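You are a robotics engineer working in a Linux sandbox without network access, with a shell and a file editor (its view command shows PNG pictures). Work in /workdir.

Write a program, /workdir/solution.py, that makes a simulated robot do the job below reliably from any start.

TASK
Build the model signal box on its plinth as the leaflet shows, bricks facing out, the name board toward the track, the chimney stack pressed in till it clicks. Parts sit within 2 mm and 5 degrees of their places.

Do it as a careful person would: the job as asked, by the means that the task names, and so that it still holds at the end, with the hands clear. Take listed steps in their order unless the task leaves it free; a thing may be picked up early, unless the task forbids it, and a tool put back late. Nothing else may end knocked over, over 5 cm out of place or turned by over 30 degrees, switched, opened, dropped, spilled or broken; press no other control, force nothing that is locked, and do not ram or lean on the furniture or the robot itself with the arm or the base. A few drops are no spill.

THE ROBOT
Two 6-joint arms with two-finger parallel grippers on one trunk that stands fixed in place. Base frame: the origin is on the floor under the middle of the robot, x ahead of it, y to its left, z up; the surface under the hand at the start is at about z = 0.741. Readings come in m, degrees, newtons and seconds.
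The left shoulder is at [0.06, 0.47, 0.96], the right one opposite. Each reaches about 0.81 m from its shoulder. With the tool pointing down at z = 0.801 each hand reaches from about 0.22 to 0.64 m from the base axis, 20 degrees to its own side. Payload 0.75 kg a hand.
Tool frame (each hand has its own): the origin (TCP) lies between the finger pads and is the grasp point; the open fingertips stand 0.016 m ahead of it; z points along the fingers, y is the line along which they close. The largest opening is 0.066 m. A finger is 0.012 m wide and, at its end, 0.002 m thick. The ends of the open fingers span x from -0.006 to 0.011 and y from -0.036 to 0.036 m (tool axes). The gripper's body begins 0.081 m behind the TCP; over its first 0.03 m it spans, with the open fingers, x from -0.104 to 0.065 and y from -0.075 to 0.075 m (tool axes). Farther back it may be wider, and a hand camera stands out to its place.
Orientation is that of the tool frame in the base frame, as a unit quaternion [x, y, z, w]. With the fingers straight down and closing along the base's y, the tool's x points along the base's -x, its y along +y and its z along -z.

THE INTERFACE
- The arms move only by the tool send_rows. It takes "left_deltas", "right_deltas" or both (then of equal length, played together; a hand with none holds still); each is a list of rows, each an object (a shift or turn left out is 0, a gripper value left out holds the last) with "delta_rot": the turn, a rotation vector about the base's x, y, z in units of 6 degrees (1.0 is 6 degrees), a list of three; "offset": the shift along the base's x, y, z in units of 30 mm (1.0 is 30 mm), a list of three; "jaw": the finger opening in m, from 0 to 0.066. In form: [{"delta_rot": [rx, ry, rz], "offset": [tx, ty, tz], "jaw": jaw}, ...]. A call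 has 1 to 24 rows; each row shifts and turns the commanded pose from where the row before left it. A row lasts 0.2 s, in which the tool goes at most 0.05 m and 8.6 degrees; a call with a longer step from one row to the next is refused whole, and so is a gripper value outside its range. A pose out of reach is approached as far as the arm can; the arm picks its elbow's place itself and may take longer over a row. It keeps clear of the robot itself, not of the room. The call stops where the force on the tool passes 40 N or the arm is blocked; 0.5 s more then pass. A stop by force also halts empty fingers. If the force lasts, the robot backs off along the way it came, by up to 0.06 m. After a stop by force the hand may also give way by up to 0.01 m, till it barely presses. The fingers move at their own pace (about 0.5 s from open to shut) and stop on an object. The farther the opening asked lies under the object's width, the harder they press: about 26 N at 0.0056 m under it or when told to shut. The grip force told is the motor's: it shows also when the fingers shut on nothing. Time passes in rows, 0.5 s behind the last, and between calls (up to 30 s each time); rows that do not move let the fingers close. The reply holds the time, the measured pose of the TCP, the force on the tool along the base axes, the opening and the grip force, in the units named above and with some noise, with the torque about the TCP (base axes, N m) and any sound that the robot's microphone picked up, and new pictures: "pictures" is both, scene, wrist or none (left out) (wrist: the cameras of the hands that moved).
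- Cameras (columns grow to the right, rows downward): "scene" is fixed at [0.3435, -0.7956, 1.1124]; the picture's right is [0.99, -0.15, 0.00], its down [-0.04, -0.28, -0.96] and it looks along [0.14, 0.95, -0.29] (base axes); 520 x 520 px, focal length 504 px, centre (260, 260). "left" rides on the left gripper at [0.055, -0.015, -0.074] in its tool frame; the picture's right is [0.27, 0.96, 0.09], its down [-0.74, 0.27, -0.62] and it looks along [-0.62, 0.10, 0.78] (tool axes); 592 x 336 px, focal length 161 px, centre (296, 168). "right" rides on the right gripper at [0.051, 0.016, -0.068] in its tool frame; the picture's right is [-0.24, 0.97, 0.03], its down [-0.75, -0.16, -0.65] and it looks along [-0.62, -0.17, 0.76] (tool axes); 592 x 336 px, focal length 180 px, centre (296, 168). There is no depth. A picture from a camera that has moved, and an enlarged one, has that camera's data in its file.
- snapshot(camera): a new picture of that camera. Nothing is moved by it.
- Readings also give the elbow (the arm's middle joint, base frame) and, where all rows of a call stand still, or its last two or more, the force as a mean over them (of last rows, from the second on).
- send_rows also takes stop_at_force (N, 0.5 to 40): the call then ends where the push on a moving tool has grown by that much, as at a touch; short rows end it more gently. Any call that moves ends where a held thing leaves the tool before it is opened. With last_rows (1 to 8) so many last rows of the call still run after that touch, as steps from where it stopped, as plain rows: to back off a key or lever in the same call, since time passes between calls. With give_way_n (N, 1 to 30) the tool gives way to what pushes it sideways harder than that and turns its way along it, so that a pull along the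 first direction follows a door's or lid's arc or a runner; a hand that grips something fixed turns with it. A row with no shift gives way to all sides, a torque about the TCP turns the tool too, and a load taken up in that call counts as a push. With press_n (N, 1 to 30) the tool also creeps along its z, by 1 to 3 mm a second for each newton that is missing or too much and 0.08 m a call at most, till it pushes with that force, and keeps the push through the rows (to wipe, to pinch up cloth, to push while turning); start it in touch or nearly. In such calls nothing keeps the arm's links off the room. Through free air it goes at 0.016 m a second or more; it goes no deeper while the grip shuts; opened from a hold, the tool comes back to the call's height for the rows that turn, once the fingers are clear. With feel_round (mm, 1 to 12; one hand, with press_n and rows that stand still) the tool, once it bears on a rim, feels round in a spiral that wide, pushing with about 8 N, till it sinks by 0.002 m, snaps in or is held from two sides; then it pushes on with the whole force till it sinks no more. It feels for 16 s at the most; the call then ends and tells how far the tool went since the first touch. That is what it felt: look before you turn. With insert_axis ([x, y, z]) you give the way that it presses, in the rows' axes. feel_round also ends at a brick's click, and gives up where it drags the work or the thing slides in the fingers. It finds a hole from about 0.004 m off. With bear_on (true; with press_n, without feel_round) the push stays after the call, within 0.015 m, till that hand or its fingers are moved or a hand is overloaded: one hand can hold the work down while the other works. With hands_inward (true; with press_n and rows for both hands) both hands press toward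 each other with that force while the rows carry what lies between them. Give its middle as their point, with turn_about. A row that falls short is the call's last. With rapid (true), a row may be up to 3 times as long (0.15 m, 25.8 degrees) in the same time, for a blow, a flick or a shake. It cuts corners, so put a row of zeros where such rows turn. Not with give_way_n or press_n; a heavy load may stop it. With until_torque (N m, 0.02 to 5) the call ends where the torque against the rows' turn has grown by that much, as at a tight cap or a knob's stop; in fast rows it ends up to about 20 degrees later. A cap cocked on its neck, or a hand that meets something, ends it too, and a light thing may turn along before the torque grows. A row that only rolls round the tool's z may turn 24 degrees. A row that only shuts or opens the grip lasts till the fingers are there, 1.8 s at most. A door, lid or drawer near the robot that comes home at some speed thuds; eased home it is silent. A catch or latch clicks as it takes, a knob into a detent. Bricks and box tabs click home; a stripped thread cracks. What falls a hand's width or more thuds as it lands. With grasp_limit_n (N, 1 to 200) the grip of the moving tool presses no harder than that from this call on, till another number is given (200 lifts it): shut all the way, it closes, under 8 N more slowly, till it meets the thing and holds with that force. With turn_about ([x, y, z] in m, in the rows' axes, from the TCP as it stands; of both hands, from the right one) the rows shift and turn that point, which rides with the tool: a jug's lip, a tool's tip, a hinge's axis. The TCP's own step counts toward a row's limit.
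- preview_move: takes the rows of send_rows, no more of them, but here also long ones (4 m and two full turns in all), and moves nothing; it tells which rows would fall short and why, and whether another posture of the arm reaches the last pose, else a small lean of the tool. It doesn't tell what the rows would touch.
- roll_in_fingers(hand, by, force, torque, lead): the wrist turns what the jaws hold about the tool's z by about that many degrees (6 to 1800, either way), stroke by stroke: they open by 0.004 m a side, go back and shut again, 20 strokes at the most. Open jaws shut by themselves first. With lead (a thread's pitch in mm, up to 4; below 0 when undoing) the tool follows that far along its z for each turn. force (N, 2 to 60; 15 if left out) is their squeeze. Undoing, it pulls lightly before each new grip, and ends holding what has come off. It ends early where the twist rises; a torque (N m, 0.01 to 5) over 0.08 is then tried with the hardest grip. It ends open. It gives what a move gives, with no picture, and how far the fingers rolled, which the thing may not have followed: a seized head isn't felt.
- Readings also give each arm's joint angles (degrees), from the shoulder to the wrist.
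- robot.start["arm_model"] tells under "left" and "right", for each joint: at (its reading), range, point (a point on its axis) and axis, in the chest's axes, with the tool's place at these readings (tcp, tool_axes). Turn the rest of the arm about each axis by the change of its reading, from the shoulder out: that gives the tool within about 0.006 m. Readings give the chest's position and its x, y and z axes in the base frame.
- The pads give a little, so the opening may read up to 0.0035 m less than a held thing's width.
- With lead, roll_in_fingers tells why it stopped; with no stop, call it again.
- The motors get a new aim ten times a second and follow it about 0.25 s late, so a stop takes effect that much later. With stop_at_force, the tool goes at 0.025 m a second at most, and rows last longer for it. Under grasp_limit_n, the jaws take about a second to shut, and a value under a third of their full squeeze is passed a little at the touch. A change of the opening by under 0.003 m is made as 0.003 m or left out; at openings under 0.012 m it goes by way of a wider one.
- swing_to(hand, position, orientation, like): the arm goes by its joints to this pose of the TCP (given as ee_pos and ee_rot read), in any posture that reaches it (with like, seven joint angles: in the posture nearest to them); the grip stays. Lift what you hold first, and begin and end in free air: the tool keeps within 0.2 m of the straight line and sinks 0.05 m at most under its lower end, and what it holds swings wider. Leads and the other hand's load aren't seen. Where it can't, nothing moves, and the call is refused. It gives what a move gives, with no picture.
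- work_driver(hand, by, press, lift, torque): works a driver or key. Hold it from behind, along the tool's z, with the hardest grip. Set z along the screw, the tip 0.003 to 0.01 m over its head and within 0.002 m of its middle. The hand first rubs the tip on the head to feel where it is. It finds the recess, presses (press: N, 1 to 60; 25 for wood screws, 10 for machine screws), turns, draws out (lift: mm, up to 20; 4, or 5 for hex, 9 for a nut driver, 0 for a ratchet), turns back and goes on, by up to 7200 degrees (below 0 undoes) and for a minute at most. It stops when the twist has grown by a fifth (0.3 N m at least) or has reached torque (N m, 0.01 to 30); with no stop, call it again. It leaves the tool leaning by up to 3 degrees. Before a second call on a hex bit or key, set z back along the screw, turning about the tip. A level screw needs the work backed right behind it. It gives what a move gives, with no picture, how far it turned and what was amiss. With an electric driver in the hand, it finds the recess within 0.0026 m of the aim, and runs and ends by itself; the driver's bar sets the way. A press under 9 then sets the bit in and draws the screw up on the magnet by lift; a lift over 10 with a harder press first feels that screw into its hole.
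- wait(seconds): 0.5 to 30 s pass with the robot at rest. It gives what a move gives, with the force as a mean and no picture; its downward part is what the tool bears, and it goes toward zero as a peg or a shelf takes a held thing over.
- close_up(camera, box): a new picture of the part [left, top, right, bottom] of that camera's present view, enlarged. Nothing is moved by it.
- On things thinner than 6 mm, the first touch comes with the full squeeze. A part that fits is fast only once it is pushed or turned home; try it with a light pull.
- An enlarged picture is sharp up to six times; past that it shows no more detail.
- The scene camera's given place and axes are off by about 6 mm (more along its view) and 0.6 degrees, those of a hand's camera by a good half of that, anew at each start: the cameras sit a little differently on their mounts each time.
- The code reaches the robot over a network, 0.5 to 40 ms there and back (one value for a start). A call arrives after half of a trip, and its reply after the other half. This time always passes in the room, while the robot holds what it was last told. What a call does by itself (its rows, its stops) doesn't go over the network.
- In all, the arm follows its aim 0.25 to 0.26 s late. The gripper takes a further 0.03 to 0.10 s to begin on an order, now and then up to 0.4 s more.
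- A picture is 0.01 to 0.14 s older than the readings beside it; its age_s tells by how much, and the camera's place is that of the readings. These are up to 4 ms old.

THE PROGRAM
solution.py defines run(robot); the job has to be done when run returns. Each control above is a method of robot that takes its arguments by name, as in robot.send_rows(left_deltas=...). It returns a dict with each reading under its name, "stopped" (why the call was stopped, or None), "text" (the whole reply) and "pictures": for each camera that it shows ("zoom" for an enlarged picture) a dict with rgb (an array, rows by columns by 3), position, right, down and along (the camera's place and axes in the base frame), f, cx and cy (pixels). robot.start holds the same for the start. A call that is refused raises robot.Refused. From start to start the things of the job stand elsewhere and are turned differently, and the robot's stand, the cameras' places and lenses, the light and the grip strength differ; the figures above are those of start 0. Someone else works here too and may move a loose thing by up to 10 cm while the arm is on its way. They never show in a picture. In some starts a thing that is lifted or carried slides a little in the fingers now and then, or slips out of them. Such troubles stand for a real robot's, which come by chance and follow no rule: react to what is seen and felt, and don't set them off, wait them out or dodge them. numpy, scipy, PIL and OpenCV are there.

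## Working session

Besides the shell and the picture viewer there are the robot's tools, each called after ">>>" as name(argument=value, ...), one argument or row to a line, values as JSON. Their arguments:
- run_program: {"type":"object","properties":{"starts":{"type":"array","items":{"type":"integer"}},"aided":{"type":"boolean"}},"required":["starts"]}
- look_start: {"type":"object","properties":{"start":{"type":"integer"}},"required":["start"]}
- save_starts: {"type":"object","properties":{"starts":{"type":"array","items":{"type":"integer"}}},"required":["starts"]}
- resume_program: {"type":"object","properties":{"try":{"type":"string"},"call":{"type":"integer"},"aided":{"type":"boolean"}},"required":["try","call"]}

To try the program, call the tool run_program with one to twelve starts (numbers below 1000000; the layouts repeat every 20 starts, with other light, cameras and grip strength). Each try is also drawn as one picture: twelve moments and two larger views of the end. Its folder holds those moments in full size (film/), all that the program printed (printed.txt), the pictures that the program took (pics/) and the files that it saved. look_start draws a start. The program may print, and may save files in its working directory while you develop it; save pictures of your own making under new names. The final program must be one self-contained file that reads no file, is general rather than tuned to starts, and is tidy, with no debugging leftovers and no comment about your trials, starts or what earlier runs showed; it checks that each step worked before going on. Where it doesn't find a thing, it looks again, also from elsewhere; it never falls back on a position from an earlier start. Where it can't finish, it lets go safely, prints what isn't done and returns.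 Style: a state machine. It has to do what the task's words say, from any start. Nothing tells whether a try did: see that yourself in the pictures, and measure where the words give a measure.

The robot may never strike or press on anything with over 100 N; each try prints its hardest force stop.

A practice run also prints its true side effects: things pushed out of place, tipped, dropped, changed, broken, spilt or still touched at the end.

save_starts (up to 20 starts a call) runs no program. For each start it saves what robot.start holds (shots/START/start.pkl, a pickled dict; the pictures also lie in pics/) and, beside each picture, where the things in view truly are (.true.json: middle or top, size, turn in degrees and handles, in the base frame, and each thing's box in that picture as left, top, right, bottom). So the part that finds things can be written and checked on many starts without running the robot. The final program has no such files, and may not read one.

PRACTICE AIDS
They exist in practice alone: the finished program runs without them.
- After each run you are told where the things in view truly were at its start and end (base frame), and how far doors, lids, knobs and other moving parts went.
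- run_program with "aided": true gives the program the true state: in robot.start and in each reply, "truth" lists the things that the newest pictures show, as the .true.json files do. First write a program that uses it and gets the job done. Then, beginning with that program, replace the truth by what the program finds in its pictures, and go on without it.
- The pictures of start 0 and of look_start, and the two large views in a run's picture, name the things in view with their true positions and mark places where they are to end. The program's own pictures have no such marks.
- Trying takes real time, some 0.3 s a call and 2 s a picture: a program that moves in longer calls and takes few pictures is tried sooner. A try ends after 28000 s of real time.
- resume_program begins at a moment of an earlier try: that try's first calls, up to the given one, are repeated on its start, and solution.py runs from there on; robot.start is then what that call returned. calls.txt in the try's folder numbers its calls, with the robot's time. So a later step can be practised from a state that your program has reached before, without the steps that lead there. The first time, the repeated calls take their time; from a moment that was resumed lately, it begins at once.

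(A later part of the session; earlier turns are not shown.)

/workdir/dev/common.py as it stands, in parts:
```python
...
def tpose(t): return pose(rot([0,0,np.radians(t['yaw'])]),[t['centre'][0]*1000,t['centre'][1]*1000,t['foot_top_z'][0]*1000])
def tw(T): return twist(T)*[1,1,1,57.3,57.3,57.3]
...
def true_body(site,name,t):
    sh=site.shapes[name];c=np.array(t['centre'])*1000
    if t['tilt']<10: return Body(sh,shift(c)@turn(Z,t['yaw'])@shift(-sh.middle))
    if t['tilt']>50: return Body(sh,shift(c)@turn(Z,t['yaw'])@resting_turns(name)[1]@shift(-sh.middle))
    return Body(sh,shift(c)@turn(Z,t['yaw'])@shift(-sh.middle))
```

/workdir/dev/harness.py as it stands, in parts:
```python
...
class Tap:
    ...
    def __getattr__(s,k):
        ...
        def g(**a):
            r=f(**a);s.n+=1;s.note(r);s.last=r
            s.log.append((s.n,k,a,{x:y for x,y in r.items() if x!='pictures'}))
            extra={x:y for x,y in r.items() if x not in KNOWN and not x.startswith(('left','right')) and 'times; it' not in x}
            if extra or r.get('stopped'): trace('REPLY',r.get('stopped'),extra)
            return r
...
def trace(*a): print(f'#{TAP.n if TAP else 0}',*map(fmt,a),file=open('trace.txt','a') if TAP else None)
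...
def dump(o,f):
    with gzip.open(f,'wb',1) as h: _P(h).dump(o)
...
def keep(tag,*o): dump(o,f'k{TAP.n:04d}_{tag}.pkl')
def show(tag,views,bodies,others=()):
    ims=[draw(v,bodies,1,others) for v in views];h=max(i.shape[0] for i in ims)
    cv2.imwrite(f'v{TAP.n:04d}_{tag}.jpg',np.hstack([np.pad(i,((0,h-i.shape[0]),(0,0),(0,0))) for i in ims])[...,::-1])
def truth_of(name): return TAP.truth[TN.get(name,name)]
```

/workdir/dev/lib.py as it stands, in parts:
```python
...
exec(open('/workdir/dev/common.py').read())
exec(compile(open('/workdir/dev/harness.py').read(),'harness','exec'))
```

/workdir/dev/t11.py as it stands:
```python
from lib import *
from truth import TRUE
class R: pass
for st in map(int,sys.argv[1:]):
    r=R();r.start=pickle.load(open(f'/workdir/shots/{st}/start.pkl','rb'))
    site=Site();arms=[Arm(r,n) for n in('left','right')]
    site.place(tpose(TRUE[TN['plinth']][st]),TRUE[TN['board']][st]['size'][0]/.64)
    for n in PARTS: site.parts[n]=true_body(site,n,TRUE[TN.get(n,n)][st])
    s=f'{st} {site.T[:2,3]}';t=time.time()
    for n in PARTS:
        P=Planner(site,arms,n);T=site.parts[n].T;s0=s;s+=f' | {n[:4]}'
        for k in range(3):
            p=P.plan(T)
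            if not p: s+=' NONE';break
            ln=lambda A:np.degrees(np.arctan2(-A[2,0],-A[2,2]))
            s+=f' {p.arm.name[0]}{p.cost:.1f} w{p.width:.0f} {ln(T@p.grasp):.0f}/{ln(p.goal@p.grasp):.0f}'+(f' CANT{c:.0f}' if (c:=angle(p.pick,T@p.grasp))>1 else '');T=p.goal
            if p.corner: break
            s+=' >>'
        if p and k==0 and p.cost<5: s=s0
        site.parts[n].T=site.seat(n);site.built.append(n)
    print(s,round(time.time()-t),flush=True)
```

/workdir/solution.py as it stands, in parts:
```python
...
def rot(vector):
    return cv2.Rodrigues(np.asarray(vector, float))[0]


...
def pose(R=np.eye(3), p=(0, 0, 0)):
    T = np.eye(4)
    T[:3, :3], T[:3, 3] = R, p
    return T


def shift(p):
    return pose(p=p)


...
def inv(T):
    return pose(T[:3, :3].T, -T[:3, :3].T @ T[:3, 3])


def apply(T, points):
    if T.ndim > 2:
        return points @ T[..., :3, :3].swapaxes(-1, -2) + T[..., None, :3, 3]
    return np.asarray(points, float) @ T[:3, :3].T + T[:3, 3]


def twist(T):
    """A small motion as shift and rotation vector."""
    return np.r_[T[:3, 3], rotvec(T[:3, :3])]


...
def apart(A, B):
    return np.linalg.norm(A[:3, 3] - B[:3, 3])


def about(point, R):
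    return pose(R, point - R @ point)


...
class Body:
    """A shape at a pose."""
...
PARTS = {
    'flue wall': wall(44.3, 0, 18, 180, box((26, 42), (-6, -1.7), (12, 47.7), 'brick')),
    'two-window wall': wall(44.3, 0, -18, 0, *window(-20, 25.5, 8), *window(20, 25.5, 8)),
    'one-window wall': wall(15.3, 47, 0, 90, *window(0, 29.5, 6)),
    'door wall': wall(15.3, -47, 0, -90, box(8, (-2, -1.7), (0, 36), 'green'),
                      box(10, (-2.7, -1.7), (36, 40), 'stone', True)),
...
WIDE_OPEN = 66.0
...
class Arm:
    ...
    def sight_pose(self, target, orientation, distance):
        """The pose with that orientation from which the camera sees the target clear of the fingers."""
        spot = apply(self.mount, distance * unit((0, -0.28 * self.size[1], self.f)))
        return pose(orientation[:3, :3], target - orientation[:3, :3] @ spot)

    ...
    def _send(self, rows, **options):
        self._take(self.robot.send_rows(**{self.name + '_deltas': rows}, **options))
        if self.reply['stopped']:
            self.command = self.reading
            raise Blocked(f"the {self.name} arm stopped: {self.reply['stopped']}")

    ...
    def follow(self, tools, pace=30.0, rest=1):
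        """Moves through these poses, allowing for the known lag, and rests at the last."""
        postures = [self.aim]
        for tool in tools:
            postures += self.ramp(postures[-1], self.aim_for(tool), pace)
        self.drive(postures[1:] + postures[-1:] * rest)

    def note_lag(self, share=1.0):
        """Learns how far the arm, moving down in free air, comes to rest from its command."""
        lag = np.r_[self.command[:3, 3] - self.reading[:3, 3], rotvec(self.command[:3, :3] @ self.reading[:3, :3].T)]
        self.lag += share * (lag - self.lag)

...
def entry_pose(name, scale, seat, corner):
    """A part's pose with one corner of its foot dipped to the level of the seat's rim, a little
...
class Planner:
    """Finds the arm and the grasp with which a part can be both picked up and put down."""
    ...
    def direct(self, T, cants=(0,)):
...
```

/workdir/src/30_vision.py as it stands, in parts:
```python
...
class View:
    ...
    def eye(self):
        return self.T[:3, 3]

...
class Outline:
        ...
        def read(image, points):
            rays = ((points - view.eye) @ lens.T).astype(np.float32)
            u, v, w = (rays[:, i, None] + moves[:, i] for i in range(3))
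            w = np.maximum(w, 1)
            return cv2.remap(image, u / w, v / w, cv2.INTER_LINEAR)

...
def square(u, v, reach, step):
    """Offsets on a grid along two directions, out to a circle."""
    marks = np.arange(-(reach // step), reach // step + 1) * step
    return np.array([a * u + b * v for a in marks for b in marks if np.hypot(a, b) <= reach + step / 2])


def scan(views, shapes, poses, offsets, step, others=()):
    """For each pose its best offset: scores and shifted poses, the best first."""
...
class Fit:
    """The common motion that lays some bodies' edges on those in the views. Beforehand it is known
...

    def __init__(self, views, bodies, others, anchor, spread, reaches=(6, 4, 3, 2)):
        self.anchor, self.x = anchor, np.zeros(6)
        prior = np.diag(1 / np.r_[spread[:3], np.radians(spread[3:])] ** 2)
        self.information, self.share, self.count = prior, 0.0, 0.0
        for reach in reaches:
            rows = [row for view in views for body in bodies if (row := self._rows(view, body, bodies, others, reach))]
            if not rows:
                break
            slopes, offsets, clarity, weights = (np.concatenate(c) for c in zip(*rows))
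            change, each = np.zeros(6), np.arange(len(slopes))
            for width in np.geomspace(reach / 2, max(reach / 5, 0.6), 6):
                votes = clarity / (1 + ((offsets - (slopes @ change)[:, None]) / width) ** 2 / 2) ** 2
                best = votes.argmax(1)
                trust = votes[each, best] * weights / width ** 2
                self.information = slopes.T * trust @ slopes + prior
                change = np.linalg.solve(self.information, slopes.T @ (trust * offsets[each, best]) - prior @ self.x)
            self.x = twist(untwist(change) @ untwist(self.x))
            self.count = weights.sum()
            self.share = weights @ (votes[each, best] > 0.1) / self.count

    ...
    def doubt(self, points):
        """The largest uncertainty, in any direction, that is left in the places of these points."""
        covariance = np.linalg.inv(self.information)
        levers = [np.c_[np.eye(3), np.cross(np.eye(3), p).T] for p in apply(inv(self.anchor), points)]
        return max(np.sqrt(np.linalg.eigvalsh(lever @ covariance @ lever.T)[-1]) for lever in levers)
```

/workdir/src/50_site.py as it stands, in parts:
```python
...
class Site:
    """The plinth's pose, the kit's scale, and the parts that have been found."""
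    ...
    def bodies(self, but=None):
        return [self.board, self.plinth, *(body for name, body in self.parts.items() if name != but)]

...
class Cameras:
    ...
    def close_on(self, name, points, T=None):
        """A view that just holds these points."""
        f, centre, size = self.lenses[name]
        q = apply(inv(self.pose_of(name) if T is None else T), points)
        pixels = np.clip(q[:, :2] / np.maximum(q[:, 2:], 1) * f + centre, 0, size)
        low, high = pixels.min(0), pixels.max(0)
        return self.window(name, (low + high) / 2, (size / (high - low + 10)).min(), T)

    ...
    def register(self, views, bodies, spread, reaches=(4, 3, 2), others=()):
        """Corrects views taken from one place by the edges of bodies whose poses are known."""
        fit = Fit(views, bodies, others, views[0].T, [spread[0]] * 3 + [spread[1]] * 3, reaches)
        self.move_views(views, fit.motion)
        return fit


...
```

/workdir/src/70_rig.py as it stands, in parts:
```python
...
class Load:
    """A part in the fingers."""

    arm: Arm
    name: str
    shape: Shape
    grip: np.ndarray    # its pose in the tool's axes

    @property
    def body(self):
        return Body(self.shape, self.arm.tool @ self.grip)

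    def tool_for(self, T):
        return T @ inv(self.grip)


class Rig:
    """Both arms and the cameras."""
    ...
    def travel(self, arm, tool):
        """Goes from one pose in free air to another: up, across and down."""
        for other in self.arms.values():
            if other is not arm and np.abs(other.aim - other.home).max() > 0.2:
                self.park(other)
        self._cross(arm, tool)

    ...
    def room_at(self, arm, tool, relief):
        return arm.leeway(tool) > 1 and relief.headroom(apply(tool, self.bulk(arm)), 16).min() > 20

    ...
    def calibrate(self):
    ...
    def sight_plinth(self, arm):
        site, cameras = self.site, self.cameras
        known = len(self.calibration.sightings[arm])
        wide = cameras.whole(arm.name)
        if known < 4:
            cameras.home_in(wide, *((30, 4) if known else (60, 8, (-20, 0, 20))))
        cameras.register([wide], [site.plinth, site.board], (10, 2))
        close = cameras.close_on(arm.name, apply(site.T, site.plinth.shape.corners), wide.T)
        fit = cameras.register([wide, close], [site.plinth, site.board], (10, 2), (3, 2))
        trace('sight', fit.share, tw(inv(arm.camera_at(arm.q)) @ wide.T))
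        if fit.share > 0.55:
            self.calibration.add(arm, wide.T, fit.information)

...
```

View /tmp/a.png

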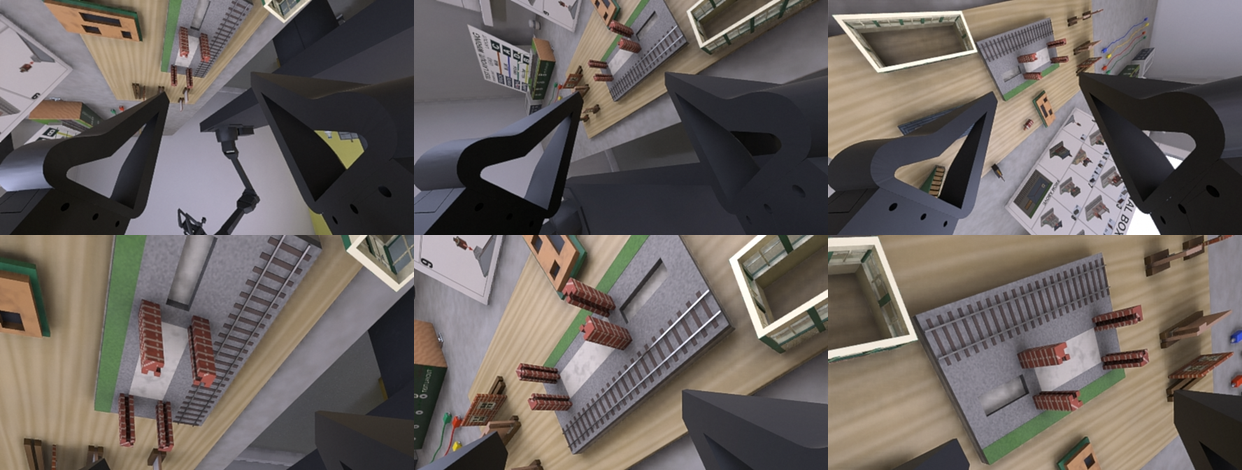

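```bash
cd /workdir && python - <<'E'
p='src/30_vision.py';s=open(p).read()
s=s.replace("""reaches=(6, 4, 3, 2)):
        self.anchor, self.x = anchor, np.zeros(6)""","""reaches=(6, 4, 3, 2), start=np.eye(4)):
        self.anchor, self.x = anchor, twist(inv(anchor) @ start @ anchor)""")
s+='''

def best_fit(starts, *terms):
    """The best of the fits that begin with these motions; a very good one ends the search."""
    best = None
    for start in starts:
        fit = Fit(*terms, start=start)
        if not best or fit.share > best.share + 0.01:
            best = fit
        if best.share > 0.85:
            break
    return best


def nudges(T, size):
    """No motion, then shifts either way along the axes of a pose."""
    return [np.eye(4), *(shift(sign * size * axis) for axis in T[:3, :3].T for sign in (1, -1))]
'''
open(p,'w').write(s)
p='src/50_site.py';s=open(p).read()
s=s.replace("fit = Fit(views, bodies, others, views[0].T, [spread[0]] * 3 + [spread[1]] * 3, reaches)",
"fit = best_fit(nudges(self.site.T, min(spread[0], 8)), views, bodies, others, views[0].T,\n                       np.repeat(spread, 3), reaches)")
open(p,'w').write(s)
p='src/70_rig.py';s=open(p).read()
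s=s.replace("(10, 2), (3, 2))","(10, 2), (5, 4, 3, 2))").replace("fit.share > 0.55","fit.share > 0.72")
s=s.replace('''    grip: np.ndarray    # its pose in the tool's axes

    @property
    def body(self):
        return Body(self.shape, self.arm.tool @ self.grip)

    def tool_for(self, T):
        return T @ inv(self.grip)
''','''    grip: np.ndarray    # its pose in the tool's axes
    bias: np.ndarray    # the motion from where the tool is reckoned to be to where it was last seen

    @property
    def body(self):
        return Body(self.shape, self.bias @ self.arm.tool @ self.grip)

    def tool_for(self, T):
        return inv(self.bias) @ T @ inv(self.grip)
''')
open(p,'w').write(s)
p='dev/harness.py';s=open(p).read()
s=s.replace("{x:y for x,y in r.items() if x!='pictures'}))","{**r,'pictures':{c:{**p,'rgb':cv2.imencode('.png',np.asarray(p['rgb']))[1]} for c,p in (r.get('pictures') or {}).items()}}))")
s+='''
class Replay:
    Refused=ValueError
    def __init__(s,d,n=0):
        s.start,log=pickle.load(open(f'/workdir/runs/{d}/log.pkl','rb'));s.log=[l for l in log if l[0]>n]
    def __getattr__(s,k):
        def g(**a):
            while True:
                if k!='close_up' and s.log[0][1]=='close_up': return s.prev
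                n,kk,_,r=s.log.pop(0)
                if kk==k: break
            if k!='close_up': s.prev=r
            TAP.n=n-1
            return {**r,'pictures':{c:{**p,'rgb':cv2.imdecode(p['rgb'],1)} for c,p in r['pictures'].items()}}
        return g
def save_log(): pickle.dump((dict(TAP.start),TAP.log),open('log.pkl','wb'))
'''
open(p,'w').write(s)
E
cat > src/80_hands.py <<'E'


# ---------------------------------------------------------------------------------------------
# Handling the parts
# ---------------------------------------------------------------------------------------------

def surroundings(body, margin):
    """The corners of a box round the body."""
    return apply(body.T, list(itertools.product(*zip(body.shape.low - margin, body.shape.high + margin))))


class Hands:
    """Picks parts up, measures them in the fingers and puts them down."""

    def __init__(self, rig):
        self.rig, self.site, self.cameras = rig, rig.site, rig.cameras

    def approach_view(self, arm, body, orientation):
        """Brings the arm's camera near a body, with the tool turned about like that."""
        relief = self.site.relief()
        for distance in range(int(110 + body.shape.radius), 400, 15):
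            tool = arm.sight_pose(body.middle, orientation, distance)
            if self.rig.room_at(arm, tool, relief):
                return self.rig.travel(arm, tool)
        self.rig.travel(arm, shift(Z * 60) @ orientation)

    def refine(self, name, views, reach):
        """Corrects the pose of a loose part; gives the share of its edges that are seen there."""
        body, others = self.site.parts[name], self.site.bodies(but=name)
        poses = [about(body.middle, rot(Z * np.radians(yaw))) @ body.T for yaw in (0, -6, 6)]
        found = scan(views, [body.shape], poses, square(X, Y, reach, 1), 1.2, others)
        fit = best_fit([np.eye(4), *(T @ inv(body.T) for _, T in found)], views, [body], others, shift(body.middle),
                       [reach, reach, 0.7, 2, 2, 8], (8, 6, 4, 3, 2))
        trace('refine', name, fit.share, fit.count, fit.x * [1, 1, 1, 57, 57, 57])
        body.T = fit.motion @ body.T
        show('refine', views, [body], others)
        return fit.share

    @staticmethod
    def lower(arm, tool, heights):
        """Comes down to these heights above a pose, learning the arm's lag at each."""
        for height in heights:
            goal = shift(Z * height) @ tool
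            arm.follow([goal], pace=max(apart(arm.tool, goal) / 12, 1))
            trace('lower', height, tw(inv(shift(goal[:3, 3])) @ arm.tool @ inv(pose(goal[:3, :3]))), 'lag', arm.lag * [1, 1, 1, 57, 57, 57])
            if height:
                arm.note_lag()

    def pick(self, name, plan):
        arm, body = plan.arm, self.site.parts[name]
        taking = inv(body.T) @ plan.pick
        self.approach_view(arm, body, plan.pick)
        arm.grip(WIDE_OPEN)
        first = self.cameras.close_on(arm.name, surroundings(body, 10))
        self.refine(name, [first], 8)
        self.rig.travel(arm, shift(Z * 45) @ body.T @ taking)
        self.lower(arm, body.T @ taking, (28,))
        self.refine(name, [first, self.cameras.close_on(arm.name, surroundings(body, 6))], 2)
        arm.grip(plan.opening)
        self.lower(arm, body.T @ taking, (16, 6, 0))
        arm.grip(0)
        trace('closed', arm.opening, plan.width, arm.reply[arm.name + '_gripper_force'])
        grip = inv(arm.tool) @ body.T
        self.rig.load = Load(arm, name, body.shape, grip, np.eye(4))
        del self.site.parts[name]
        start = arm.tool
        arm.follow([shift(Z * 25) @ start], pace=4, rest=0)
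        arm.follow([shift(Z * 70) @ start], pace=10)
        trace('lifted', arm.opening)
        self.measure([self.cameras.close_on(arm.name, surroundings(self.rig.load.body, 6))], [2, 1.5, 2, 3, 5, 3])
        trace('grip vs plan', tw(self.rig.load.grip @ plan.grasp))

    def measure(self, views, spread):
        """Corrects the pose of the part in the fingers."""
        load = self.rig.load
        tool = load.bias @ load.arm.tool
        fit = best_fit(nudges(tool, spread[0]), views, [load.body], self.site.bodies(), tool, spread, (8, 6, 4, 3, 2))
        load.grip = inv(tool) @ fit.motion @ load.body.T
        trace('measure', fit.share, fit.count, fit.x * [1, 1, 1, 57, 57, 57], 'doubt', fit.doubt([load.body.T[:3, 3]]))
        show('held', views, [load.body, *self.site.bodies()[1:]])
        return fit

    def measure_at_seat(self):
        load, site, cameras = self.rig.load, self.site, self.cameras
        arm = load.arm
        seat = Body(load.shape, site.seat(load.name))
        building = [site.plinth, *(site.parts[name] for name in site.built)]
        points = np.r_[surroundings(load.body, 4), surroundings(seat, 12)]
        own, scene = cameras.close_on(arm.name, points), cameras.close_on('scene', points)
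        reckoned = own.T
        f1 = cameras.register([own], building, (1.5, 0.4), (8, 6, 4, 3, 2), [load.body])
        f2 = cameras.register([scene], building, (1, 0.05), (4, 3, 2), [load.body])
        load.bias = own.T @ inv(reckoned)
        trace('reg', f1.share, apply(load.bias, seat.middle) - seat.middle, f2.share, apply(f2.motion, seat.middle) - seat.middle)
        return self.measure([own, scene], [1.5, 0.7, 1.5, 2, 3, 1])
E
cat > dev/e2.py <<'E'
def rel(load,goal): return tw(inv(goal)@load.body.T)
def insert(hands,name,plan):
    rig,site=hands.rig,hands.site;load=rig.load;arm=load.arm;part=PARTS[name]
    seat=site.seat(name);goal=seat@plan.fold
    E,low=entry_pose(name,site.scale,seat,plan.corner);E=E@plan.fold
    lowp=apply(inv(E),low)
    def tell(tag): trace(tag,'pose',rel(load,goal),'corner',apply(inv(goal)@load.body.T,lowp)-lowp-Z*part.depth*site.scale,'cmd-read',goal[:3,:3].T@(arm.command[:3,3]-arm.reading[:3,3]),'F',np.array(arm.reply[arm.name+'_ft_force']))
    rig.travel(arm,load.tool_for(shift(Z*35)@E))
    hands.lower(arm,load.tool_for(E),(18,))
    hands.measure_at_seat()
    hands.lower(arm,load.tool_for(E),(10,4))
    hands.measure_at_seat();tell('above')
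    arm.follow([load.tool_for(shift(-Z*5)@E)],pace=0.7);tell('dipped')
    push=seat[:3,:3]@(np.array([*plan.corner,0])*(*(np.array(part.inset)+np.sign(part.inset)*2),0))
    P=shift(push-Z*6)@E
    arm.follow([load.tool_for(P)],pace=0.5);tell('pushed')
    push=seat[:3,:3]@(np.array([*plan.corner,0])*(*(np.sign(part.inset)*2),0))
    U=shift(push+Z*(part.depth*site.scale-8))@goal
    arm.follow([load.tool_for(U)],pace=2);tell('upright')
    hands.measure_at_seat();tell('seen')
    U=shift(Z*(part.depth*site.scale-10))@goal
    arm.follow([load.tool_for(U)],pace=.5);tell('centred')
    if rel(load,goal)[2]<part.depth*site.scale-3:
        arm.follow([load.tool_for(shift(Z*(-2))@goal)],pace=2);tell('down')
    else:
        arm._send([{}]*2,press_n=6,feel_round=3,insert_axis=[0,0,-1]);tell('felt');trace(arm.reply['text'][-400:])
        arm.command=arm.reading
        if rel(load,goal)[2]<part.depth*site.scale-3:
            arm.follow([load.tool_for(shift(Z*(-2))@goal)],pace=2);tell('down')
    hands.measure_at_seat();tell('seen')
    arm.grip(plan.width+6)
    site.parts[name]=Body(load.shape,goal);site.built.append(name);rig.load=None
    t=arm.tool
    arm.follow([shift(Z*25)@t],pace=4,rest=0);arm.follow([shift(Z*70)@t],pace=10);arm.grip(WIDE_OPEN)
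    v=rig.cameras.close_on(arm.name,surroundings(site.parts[name],10));show('done',[v],[site.parts[name]],site.bodies(but=name))
    t=truth_of(name);trace('TRUTH',name,apply(inv(tpose(truth_of('plinth'))),np.array(t['centre'])*1000)-apply(inv(site.T),site.parts[name].middle),t['tilt'])
def run(robot):
    global TAP
    TAP=Tap(robot)
    try:
        site=Site();rig=Rig(TAP,site);hands=Hands(rig)
        rig.calibrate()
        M=site.T@inv(tpose(truth_of('plinth')))
        for n in PARTS:
            b=site.parts[n]=true_body(site,n,truth_of(n));b.T=M@b.T
        for n in list(PARTS)[:11]:
            keep('state',hands,TAP.truth)
            plan=Planner(site,rig.arms.values(),n).direct(site.parts[n].T)
            if not plan: break
            trace('=====',n,plan.arm.name,plan.cost,plan.corner,'lean',np.degrees(np.arccos(-plan.pick[2,2])),plan.grasp[:3,3])
            hands.pick(n,plan)
            insert(hands,n,plan)
    finally: save_log()
E
cat src/*.py dev/common.py dev/harness.py dev/e2.py > solution.py; python -c "import solution"; export OMP_NUM_THREADS=1; cd dev; python t11.py 6 13 19 2>&1 | cut -c1-900
```

```text
6 [446. -70.] | flue l2.3 w3 -0/-0 >> r1.2 w3 -15/-15 | one- l2.4 w3 -15/-15 >> r1.5 w3 7/7 | floo r6.1 w47 30/30 | leve r5.7 w45 -22/68 7
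13 [396.  47.] | roof r5.3 w53 23/23 5
19 [383. -11.] | chim r7.7 w11 -25/-25 >> r3.0 w11 27/-60 6
```

>>> run_program(
  starts=[13,19],
  aided=true,
)

```text
start 13: the program crashed; ended at 210 s after 117 calls; force stops 0; side effects: sb back is still touched; picture: runs/013_start13/film.png
truly, at the start (base frame, m): two-window wall middle [0.486, 0.281, 0.765], turned -85.0 degrees; flue wall middle [0.418, 0.274, 0.765], turned -85.0 degrees; door wall middle [0.34, 0.305, 0.765], turned -85.0 degrees; one-window wall middle [0.333, 0.247, 0.765], turned -80.0 degrees; socketed floor middle [0.539, 0.019, 0.75], turned -45.0 degrees; lever frame middle [0.538, -0.065, 0.759], turned -112.0 degrees; model stove middle [0.298, -0.106, 0.751], turned 168.0 degrees; model desk middle [0.293, -0.013, 0.744], turned -54.0 degrees; glazed cabin middle [0.526, 0.165, 0.766], turned -140.0 degrees; slate roof middle [0.452, -0.138, 0.758], turned 11.0 degrees; green stair unit middle [0.54, -0.218, 0.77], turned -11.0 degrees; brick chimney stack middle [0.53, 0.296, 0.749], turned -88.0 degrees; signal box plinth middle [0.396, 0.047, 0.772], turned -85.0 degrees; blue plug middle [0.467, 0.473, 0.738], turned 95.0 degrees; signal box kit board middle [0.437, 0.051, 0.741], turned -85.0 degrees; red plug middle [0.543, 0.48, 0.738], turned 95.0 degrees
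truly, at the end (base frame, m): two-window wall middle [0.486, 0.281, 0.765], turned -85.0 degrees; flue wall middle [0.43, 0.068, 0.813], turned 98.0 degrees; door wall middle [0.34, 0.305, 0.765], turned -85.0 degrees; one-window wall middle [0.332, 0.247, 0.765], turned -80.0 degrees; socketed floor middle [0.539, 0.019, 0.75], turned -45.0 degrees; lever frame middle [0.538, -0.065, 0.759], turned -112.0 degrees; model stove middle [0.298, -0.106, 0.751], turned 168.0 degrees; model desk middle [0.293, -0.013, 0.744], turned -54.0 degrees; glazed cabin middle [0.525, 0.165, 0.766], turned -140.0 degrees; slate roof middle [0.452, -0.138, 0.758], turned 11.0 degrees; green stair unit middle [0.54, -0.218, 0.77], turned -11.0 degrees; brick chimney stack middle [0.53, 0.296, 0.749], turned -88.0 degrees; signal box plinth middle [0.398, 0.044, 0.772], turned -85.0 degrees; signal box kit board middle [0.437, 0.051, 0.741], turned -85.0 degrees; signal box leaflet middle [0.756, 0.027, 0.869], turned -92.0 degrees; blue plug middle [0.467, 0.473, 0.738], turned 95.0 degrees
Traceback (most recent call last):
  File "solution.py", line 1717, in run
    insert(hands,n,plan)
    ~~~~~~^^^^^^^^^^^^^^
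  File "solution.py", line 1691, in insert
    arm._send([{}]*2,press_n=6,feel_round=3,insert_axis=[0,0,-1]);tell('felt');trace(arm.reply['text'][-400:])
    ~~~~~~~~~^^^^^^^^^^^^^^^^^^^^^^^^^^^^^^^^^^^^^^^^^^^^^^^^^^^^
  File "solution.py", line 914, in _send
    raise Blocked(f"the {self.name} arm stopped: {self.reply['stopped']}")
<run_path>.Blocked: the left arm stopped: stopped in row 2 (left hand): it sank and bears again, or is held from two sides; the commanded pose is now the measured one

start 19: the program crashed; ended at 849 s after 417 calls; force stops 0; side effects: sb levers is still touched; picture: runs/013_start19/film.png
truly, at the start (base frame, m): two-window wall middle [0.508, 0.188, 0.781], turned -82.0 degrees; flue wall middle [0.424, 0.208, 0.781], turned -90.0 degrees; door wall middle [0.351, 0.245, 0.781], turned -90.0 degrees; one-window wall middle [0.366, 0.162, 0.781], turned -88.0 degrees; socketed floor middle [0.549, 0.169, 0.767], turned -81.0 degrees; lever frame middle [0.397, -0.273, 0.775], turned -143.0 degrees; model stove middle [0.369, -0.186, 0.778], turned 107.0 degrees; model desk middle [0.268, -0.344, 0.761], turned 41.0 degrees; glazed cabin middle [0.505, -0.134, 0.782], turned -56.0 degrees; slate roof middle [0.423, -0.182, 0.774], turned -115.0 degrees; green stair unit middle [0.471, -0.267, 0.786], turned 150.0 degrees; brick chimney stack middle [0.608, -0.194, 0.755], turned -96.0 degrees; signal box plinth middle [0.383, -0.011, 0.788], turned -90.0 degrees; signal box kit board middle [0.423, -0.01, 0.758], turned -90.0 degrees
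truly, at the end (base frame, m): two-window wall middle [0.362, 0.0, 0.774], turned -133.0 degrees; flue wall middle [0.41, 0.013, 0.794], turned 91.0 degrees; door wall middle [0.39, 0.058, 0.794], turned -179.0 degrees; one-window wall middle [0.366, -0.084, 0.775], turned 167.0 degrees; socketed floor middle [0.387, 0.013, 0.819], turned -88.0 degrees; lever frame middle [0.384, 0.015, 0.842], turned -86.0 degrees; model stove middle [0.381, 0.046, 0.832], turned -88.0 degrees; model desk middle [0.502, -0.063, 0.765], turned -3.0 degrees; glazed cabin middle [0.504, -0.134, 0.782], turned -56.0 degrees; slate roof middle [0.423, -0.182, 0.774], turned -115.0 degrees; green stair unit middle [0.375, -0.061, 0.784], turned -80.0 degrees; brick chimney stack middle [0.608, -0.194, 0.755], turned -96.0 degrees; signal box plinth middle [0.38, -0.007, 0.788], turned -89.0 degrees; signal box kit board middle [0.422, -0.01, 0.758], turned -90.0 degrees; signal box leaflet middle [0.762, -0.048, 0.876], turned -87.0 degrees; blue plug middle [0.492, 0.407, 0.755], turned 90.0 degrees
Traceback (most recent call last):
  File "solution.py", line 1717, in run
    insert(hands,n,plan)
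    ~~~~~~^^^^^^^^^^^^^^
  File "solution.py", line 1691, in insert
    arm._send([{}]*2,press_n=6,feel_round=3,insert_axis=[0,0,-1]);tell('felt');trace(arm.reply['text'][-400:])
    ~~~~~~~~~^^^^^^^^^^^^^^^^^^^^^^^^^^^^^^^^^^^^^^^^^^^^^^^^^^^^
  File "solution.py", line 914, in _send
    raise Blocked(f"the {self.name} arm stopped: {self.reply['stopped']}")
<run_path>.Blocked: the right arm stopped: stopped in row 2 (right hand): it sank and bears again, or is held from two sides; the commanded pose is now the measured one
```

```bash
cd /workdir && grep sight runs/013_start13/trace.txt | awk '{printf $3" "}'; echo; grep -v sight runs/013_start13/trace.txt | cut -c1-220; echo; grep -v -e sight -e lower runs/013_start19/trace.txt | head -75| cut -c1-200
```

```text
0.71 0.46 0.94 0.90 0.97 0.93 0.96 0.67 0.90 0.73 0.92 0.95 0.88 0.86 0.88 0.88 0.86 0.83 0.88 0.87 0.85 0.89 0.96 0.90 
#5 fingers 0.92
#47 fingers 0.88
#87 scene 0.74 [-4.66 3.76 4.79 0.70 -0.24 0.71]
#87 ===== flue wall left 0.40 (-1, 1) lean 7.50 [-0.78 0.00 29.24]
#90 refine flue wall 0.82 58.84 [0.03 -1.81 0.05 -0.43 -0.05 0.16]
#92 lower 28 [-1.00 0.14 4.19 1.29 0.06 -0.06] lag [0.00 0.00 0.00 0.00 0.00 0.00]
#93 refine flue wall 0.76 88.99 [1.01 1.15 -1.17 1.21 -2.46 -0.25]
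#95 lower 16 [0.16 1.64 1.07 -0.11 0.03 0.32] lag [1.03 0.30 -4.12 -1.26 -0.09 0.08]
#96 lower 6 [-0.01 0.22 0.27 -0.11 -0.10 -0.19] lag [0.86 -1.36 -5.19 -1.15 -0.13 -0.24]
#97 lower 0 [-0.59 0.50 -0.33 0.03 0.06 -0.19] lag [0.89 -1.63 -5.46 -1.04 -0.02 -0.05]
#98 closed 2.30 3.23 33.20
#100 lifted 2.30
#101 measure 0.84 44.36 [0.35 -0.01 -0.92 0.22 0.92 -0.19] doubt 0.88
#101 grip vs plan [1.69 -0.20 -2.17 0.27 0.95 -0.22]
#104 lower 18 [0.45 0.13 -2.49 -1.71 0.49 -0.33] lag [0.89 -1.63 -5.46 -1.04 -0.02 -0.05]
#106 reg 0.96 [0.55 0.15 -0.21] 0.81 [-0.17 0.18 -0.02]
#106 measure 0.86 100.00 [-0.07 0.13 -0.14 -0.51 0.08 0.03] doubt 0.16
#107 lower 10 [-2.24 2.55 -2.06 0.07 0.39 -0.11] lag [0.20 -2.36 -3.14 0.65 -0.45 0.25]
#108 lower 4 [-0.32 0.48 -1.34 0.38 0.57 0.06] lag [2.34 -4.94 -1.05 0.57 -0.83 0.35]
#110 reg 0.96 [0.58 0.08 -0.17] 0.81 [-0.16 0.07 0.02]
#110 measure 0.90 105.96 [0.00 -0.07 -0.23 -0.01 -0.05 0.02] doubt 0.14
#110 above pose [1.90 0.02 50.23 -5.53 -2.49 -0.07] corner [1.94 -0.03 2.60] cmd-read [-5.48 -1.98 0.32] F [-8.40 9.10 0.50]
#111 dipped pose [-1.55 -3.11 47.12 -6.66 -1.64 -0.24] corner [-1.52 -3.01 0.07] cmd-read [-2.94 0.03 -4.52] F [4.20 -3.00 11.20]
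#112 pushed pose [-1.75 -3.21 47.04 -6.82 -1.63 -0.14] corner [-1.73 -3.20 -0.01] cmd-read [-6.05 2.72 -5.41] F [3.90 -2.60 9.10]
#113 upright pose [-2.42 -2.74 45.80 -1.27 0.33 0.23] corner [-2.43 -2.91 0.36] cmd-read [-5.30 1.82 -7.89] F [-10.70 11.90 9.20]
#115 reg 0.95 [0.01 0.94 0.23] 0.82 [0.19 -0.39 -0.03]
#115 measure 0.90 104.24 [0.08 -0.04 0.03 0.21 0.63 0.14] doubt 0.14
#115 seen pose [-1.17 -2.19 46.19 -0.97 -0.36 0.19] corner [-1.17 -2.33 0.25] cmd-read [-5.30 1.82 -7.89] F [-10.70 11.90 9.20]
#116 centred pose [-4.03 -3.79 45.98 -1.17 0.54 0.28] corner [-4.04 -3.99 0.70] cmd-read [-1.80 0.95 -10.13] F [-6.20 7.70 10.70]
#117 REPLY stopped in row 2 (left hand): it sank and bears again, or is held from two sides; the commanded pose is now the measured one {'the left tool went since the first touch': [0.0001, 0.0045, -0.0118], 'stopped in 

#5 fingers 0.87
#46 fingers 0.50
#88 scene 0.72 [-7.42 -1.55 9.68 -0.18 0.24 -0.07]
#88 ===== flue wall left 0.64 (1, 1) lean 7.50 [-0.78 0.00 28.62]
#91 refine flue wall 0.65 41.96 [0.46 -1.04 0.41 -1.24 0.48 -0.12]
#94 refine flue wall 0.63 84.74 [-0.09 -0.27 -0.37 0.17 -0.20 -0.08]
#99 closed 2.20 3.18 23.80
#101 lifted 2.20
#102 measure 0.95 40.46 [-0.17 0.79 -1.07 -0.35 1.16 -0.09] doubt 0.59
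#102 grip vs plan [0.70 0.06 -0.51 -0.11 1.19 -0.18]
#107 reg 0.97 [0.75 0.26 -0.67] 0.78 [0.10 0.33 -0.13]
#107 measure 0.94 104.78 [-0.14 0.01 -0.31 0.32 -0.46 0.07] doubt 0.18
#111 reg 0.97 [0.70 0.51 -0.83] 0.78 [0.06 0.22 -0.07]
#111 measure 0.90 107.42 [-0.18 0.00 0.01 0.05 -0.11 -0.02] doubt 0.20
#111 above pose [-1.00 -0.43 52.35 -5.86 2.03 0.18] corner [-1.04 -0.39 5.88] cmd-read [-0.54 -3.90 -3.35] F [-1.40 0.20 3.60]
#112 dipped pose [-1.92 -1.80 45.89 -6.08 2.29 0.14] corner [-1.96 -1.79 -0.77] cmd-read [-0.09 -2.79 -7.78] F [-1.60 2.90 7.90]
#113 pushed pose [-2.63 -1.19 45.10 -6.63 2.88 0.04] corner [-2.68 -1.29 -2.00] cmd-read [3.42 -1.00 -7.92] F [9.80 -14.50 8.50]
#114 upright pose [2.35 1.60 34.78 -0.45 0.15 0.02] corner [2.35 1.61 -10.18] cmd-read [-1.02 -3.80 -1.24] F [-11.10 11.80 1.40]
#116 reg 0.97 [2.06 -2.43 -0.71] 0.54 [-1.15 -0.85 -0.08]
#116 measure 0.78 92.88 [-3.62 0.01 -0.05 0.33 -1.89 -0.09] doubt 0.25
#116 seen pose [3.99 0.02 34.52 -0.79 -1.70 -0.38] corner [3.98 -0.25 -9.11] cmd-read [-1.02 -3.80 -1.24] F [-11.10 11.80 1.40]
#117 centred pose [2.99 -0.84 30.93 0.11 -0.59 -0.15] corner [2.99 -0.94 -13.49] cmd-read [-3.08 -3.04 0.64] F [2.90 -4.30 3.50]
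#118 down pose [1.43 -1.77 0.59 -0.14 0.13 -0.24] corner [1.43 -1.94 -44.35] cmd-read [-2.09 -2.25 -5.94] F [2.80 -2.80 6.20]
#120 reg 0.93 [0.54 -0.39 -1.14] 0.77 [0.23 1.29 -0.11]
#120 measure 0.83 58.14 [2.19 -0.02 -0.23 -0.11 -0.67 0.59] doubt 0.41
#120 seen pose [1.66 -0.26 0.78 -0.12 -0.62 -0.07] corner [1.66 -0.30 -43.61] cmd-read [-2.09 -2.25 -5.94] F [2.80 -2.80 6.20]
#125 TRUTH flue wall [0.55 -0.97 -0.36] 0
#125 ===== two-window wall left 0.63 (-1, -1) lean 7.50 [0.78 0.00 28.62]
#128 refine two-window wall 0.80 64.94 [2.21 0.61 0.03 0.36 -0.62 0.11]
#131 refine two-window wall 0.86 132.01 [-0.45 -0.19 1.25 -1.21 0.69 -0.21]
#136 closed 2.20 3.18 23.60
#138 lifted 2.20
#139 measure 0.91 45.58 [-0.14 1.89 0.53 -0.15 0.10 -0.02] doubt 0.53
#139 grip vs plan [2.93 0.02 -2.39 0.33 0.37 0.08]
#143 reg 0.94 [0.77 -0.47 -0.91] 0.77 [-0.19 1.63 -0.15]
#143 measure 0.85 140.11 [-0.10 -0.04 0.03 0.03 -0.46 -0.06] doubt 0.15
#147 reg 0.96 [0.96 -0.59 -1.33] 0.74 [-0.22 1.65 -0.14]
#147 measure 0.85 145.18 [0.10 0.00 0.01 0.03 -0.02 -0.02] doubt 0.15
#147 above pose [1.19 0.91 52.04 6.15 -2.22 0.24] corner [1.23 0.83 5.42] cmd-read [1.06 3.61 -6.10] F [0.40 0.30 2.90]
#148 dipped pose [2.07 1.69 43.18 6.19 -2.32 0.52] corner [2.13 1.42 -3.52] cmd-read [0.47 2.71 -7.76] F [1.30 -2.20 8.90]
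#149 pushed pose [0.63 1.22 39.84 6.34 -2.50 0.41] corner [0.69 1.03 -7.00] cmd-read [-1.24 0.53 -5.40] F [9.30 -12.60 6.40]
#150 upright pose [-3.03 0.25 36.96 0.08 -0.16 0.02] corner [-3.03 0.23 -8.00] cmd-read [2.20 1.40 -6.20] F [-9.80 13.00 4.80]
#152 reg 0.92 [1.12 -1.35 -1.14] 0.76 [-0.78 2.08 -0.03]
#152 measure 0.69 137.96 [1.61 0.17 0.98 -0.01 3.71 0.41] doubt 0.16
#152 seen pose [1.14 0.24 36.58 0.08 -3.96 -0.56] corner [1.22 0.65 -11.12] cmd-read [2.20 1.40 -6.20] F [-9.80 13.00 4.80]
#154 centred pose [-0.49 0.24 36.09 0.15 -0.47 -0.10] corner [-0.49 0.31 -9.09] cmd-read [1.90 3.42 -7.32] F [-6.50 9.30 2.60]
#155 down pose [4.36 2.56 22.65 1.07 -1.65 -0.27] corner [4.37 2.76 -23.41] cmd-read [-2.01 1.72 -30.68] F [-3.40 5.90 26.80]
#157 reg 0.91 [-0.51 1.49 -0.89] 0.76 [0.86 -0.03 -0.11]
#157 measure 0.52 130.97 [-0.88 0.02 0.93 0.24 1.07 -1.16] doubt 0.18
#157 seen pose [1.22 1.08 21.97 1.21 -2.60 1.02] corner [1.29 0.36 -24.78] cmd-read [-2.01 1.72 -30.68] F [-3.40 5.90 26.80]
#162 TRUTH two-window wall [2.55 -1.33 26.64] 27
#162 ===== one-window wall left 2.21 (-1, 1) lean 7.50 [0.78 0.00 33.29]
#165 refine one-window wall 0.81 66.32 [0.27 -1.02 0.38 0.11 0.94 -0.47]
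#168 refine one-window wall 0.77 100.03 [0.65 0.25 0.87 -0.01 -1.14 -0.36]
#173 closed 2.20 3.18 24.00
#175 lifted 2.20
#176 measure 0.83 45.19 [0.42 2.18 -0.31 0.37 1.02 -0.04] doubt 0.49
#176 grip vs plan [0.60 0.03 -2.42 0.50 1.11 -0.17]
#181 reg 0.58 [0.18 0.66 -1.05] 0.70 [0.59 -0.31 0.03]
#181 measure 0.81 113.62 [-0.36 0.07 0.28 -0.21 -0.82 0.43] doubt 0.09
#185 reg 0.58 [-0.05 0.78 -1.20] 0.75 [0.22 -1.50 0.80]
#185 measure 0.78 115.21 [-0.00 0.00 -0.39 -0.27 0.05 -0.03] doubt 0.09
#185 above pose [-0.02 -0.21 46.21 -5.79 -5.70 0.05] corner [0.06 -0.30 -0.21] cmd-read [5.78 -3.65 8.85] F [9.70 -17.30 -1.40]
#186 dipped pose [0.44 -0.71 44.49 -5.90 -5.69 -0.09] corner [0.52 -0.77 -1.92] cmd-read [6.44 -3.46 5.76] F [9.30 -13.60 0.50]
#187 pushed pose [-0.65 0.86 40.97 -6.27 -5.90 0.05] corner [-0.57 0.76 -5.51] cmd-read [4.34 -2.62 8.33] F [13.50 -20.90 -1.00]
#188 upright pose [-2.82 0.44 46.60 -0.76 -0.51 -0.34] corner [-2.81 0.52 1.61] cmd-read [7.00 -2.77 -0.92] F [-13.70 21.20 -1.10]
#190 reg 0.53 [1.26 -0.86 -1.34] 0.71 [-0.60 1.56 0.04]
#190 measure 0.79 112.72 [0.06 -0.03 0.09 0.17 0.12 0.07] doubt 0.09
#190 seen pose [-1.42 -1.10 46.37 -0.55 -0.76 -0.36] corner [-1.41 -1.01 1.33] cmd-read [7.00 -2.77 -0.92] F [-13.70 21.20 -1.10]
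#191 centred pose [-1.21 -1.01 45.39 -0.43 -0.76 -0.46] corner [-1.20 -0.89 0.35] cmd-read [7.60 -3.10 -1.63] F [-13.50 22.50 0.70]
#192 REPLY None {'the left tool went since the first touch': [0.0003, -0.0017, -0.0015]}
#192 felt pose [0.11 -4.48 43.97 -1.11 -1.46 0.73] corner [0.10 -4.67 -1.26] cmd-read [6.79 -0.10 -0.13] F [9.30 -10.70 14.20]
#192 .05]
right_grip_width: 0.066
right_gripper_force: 0.0
```

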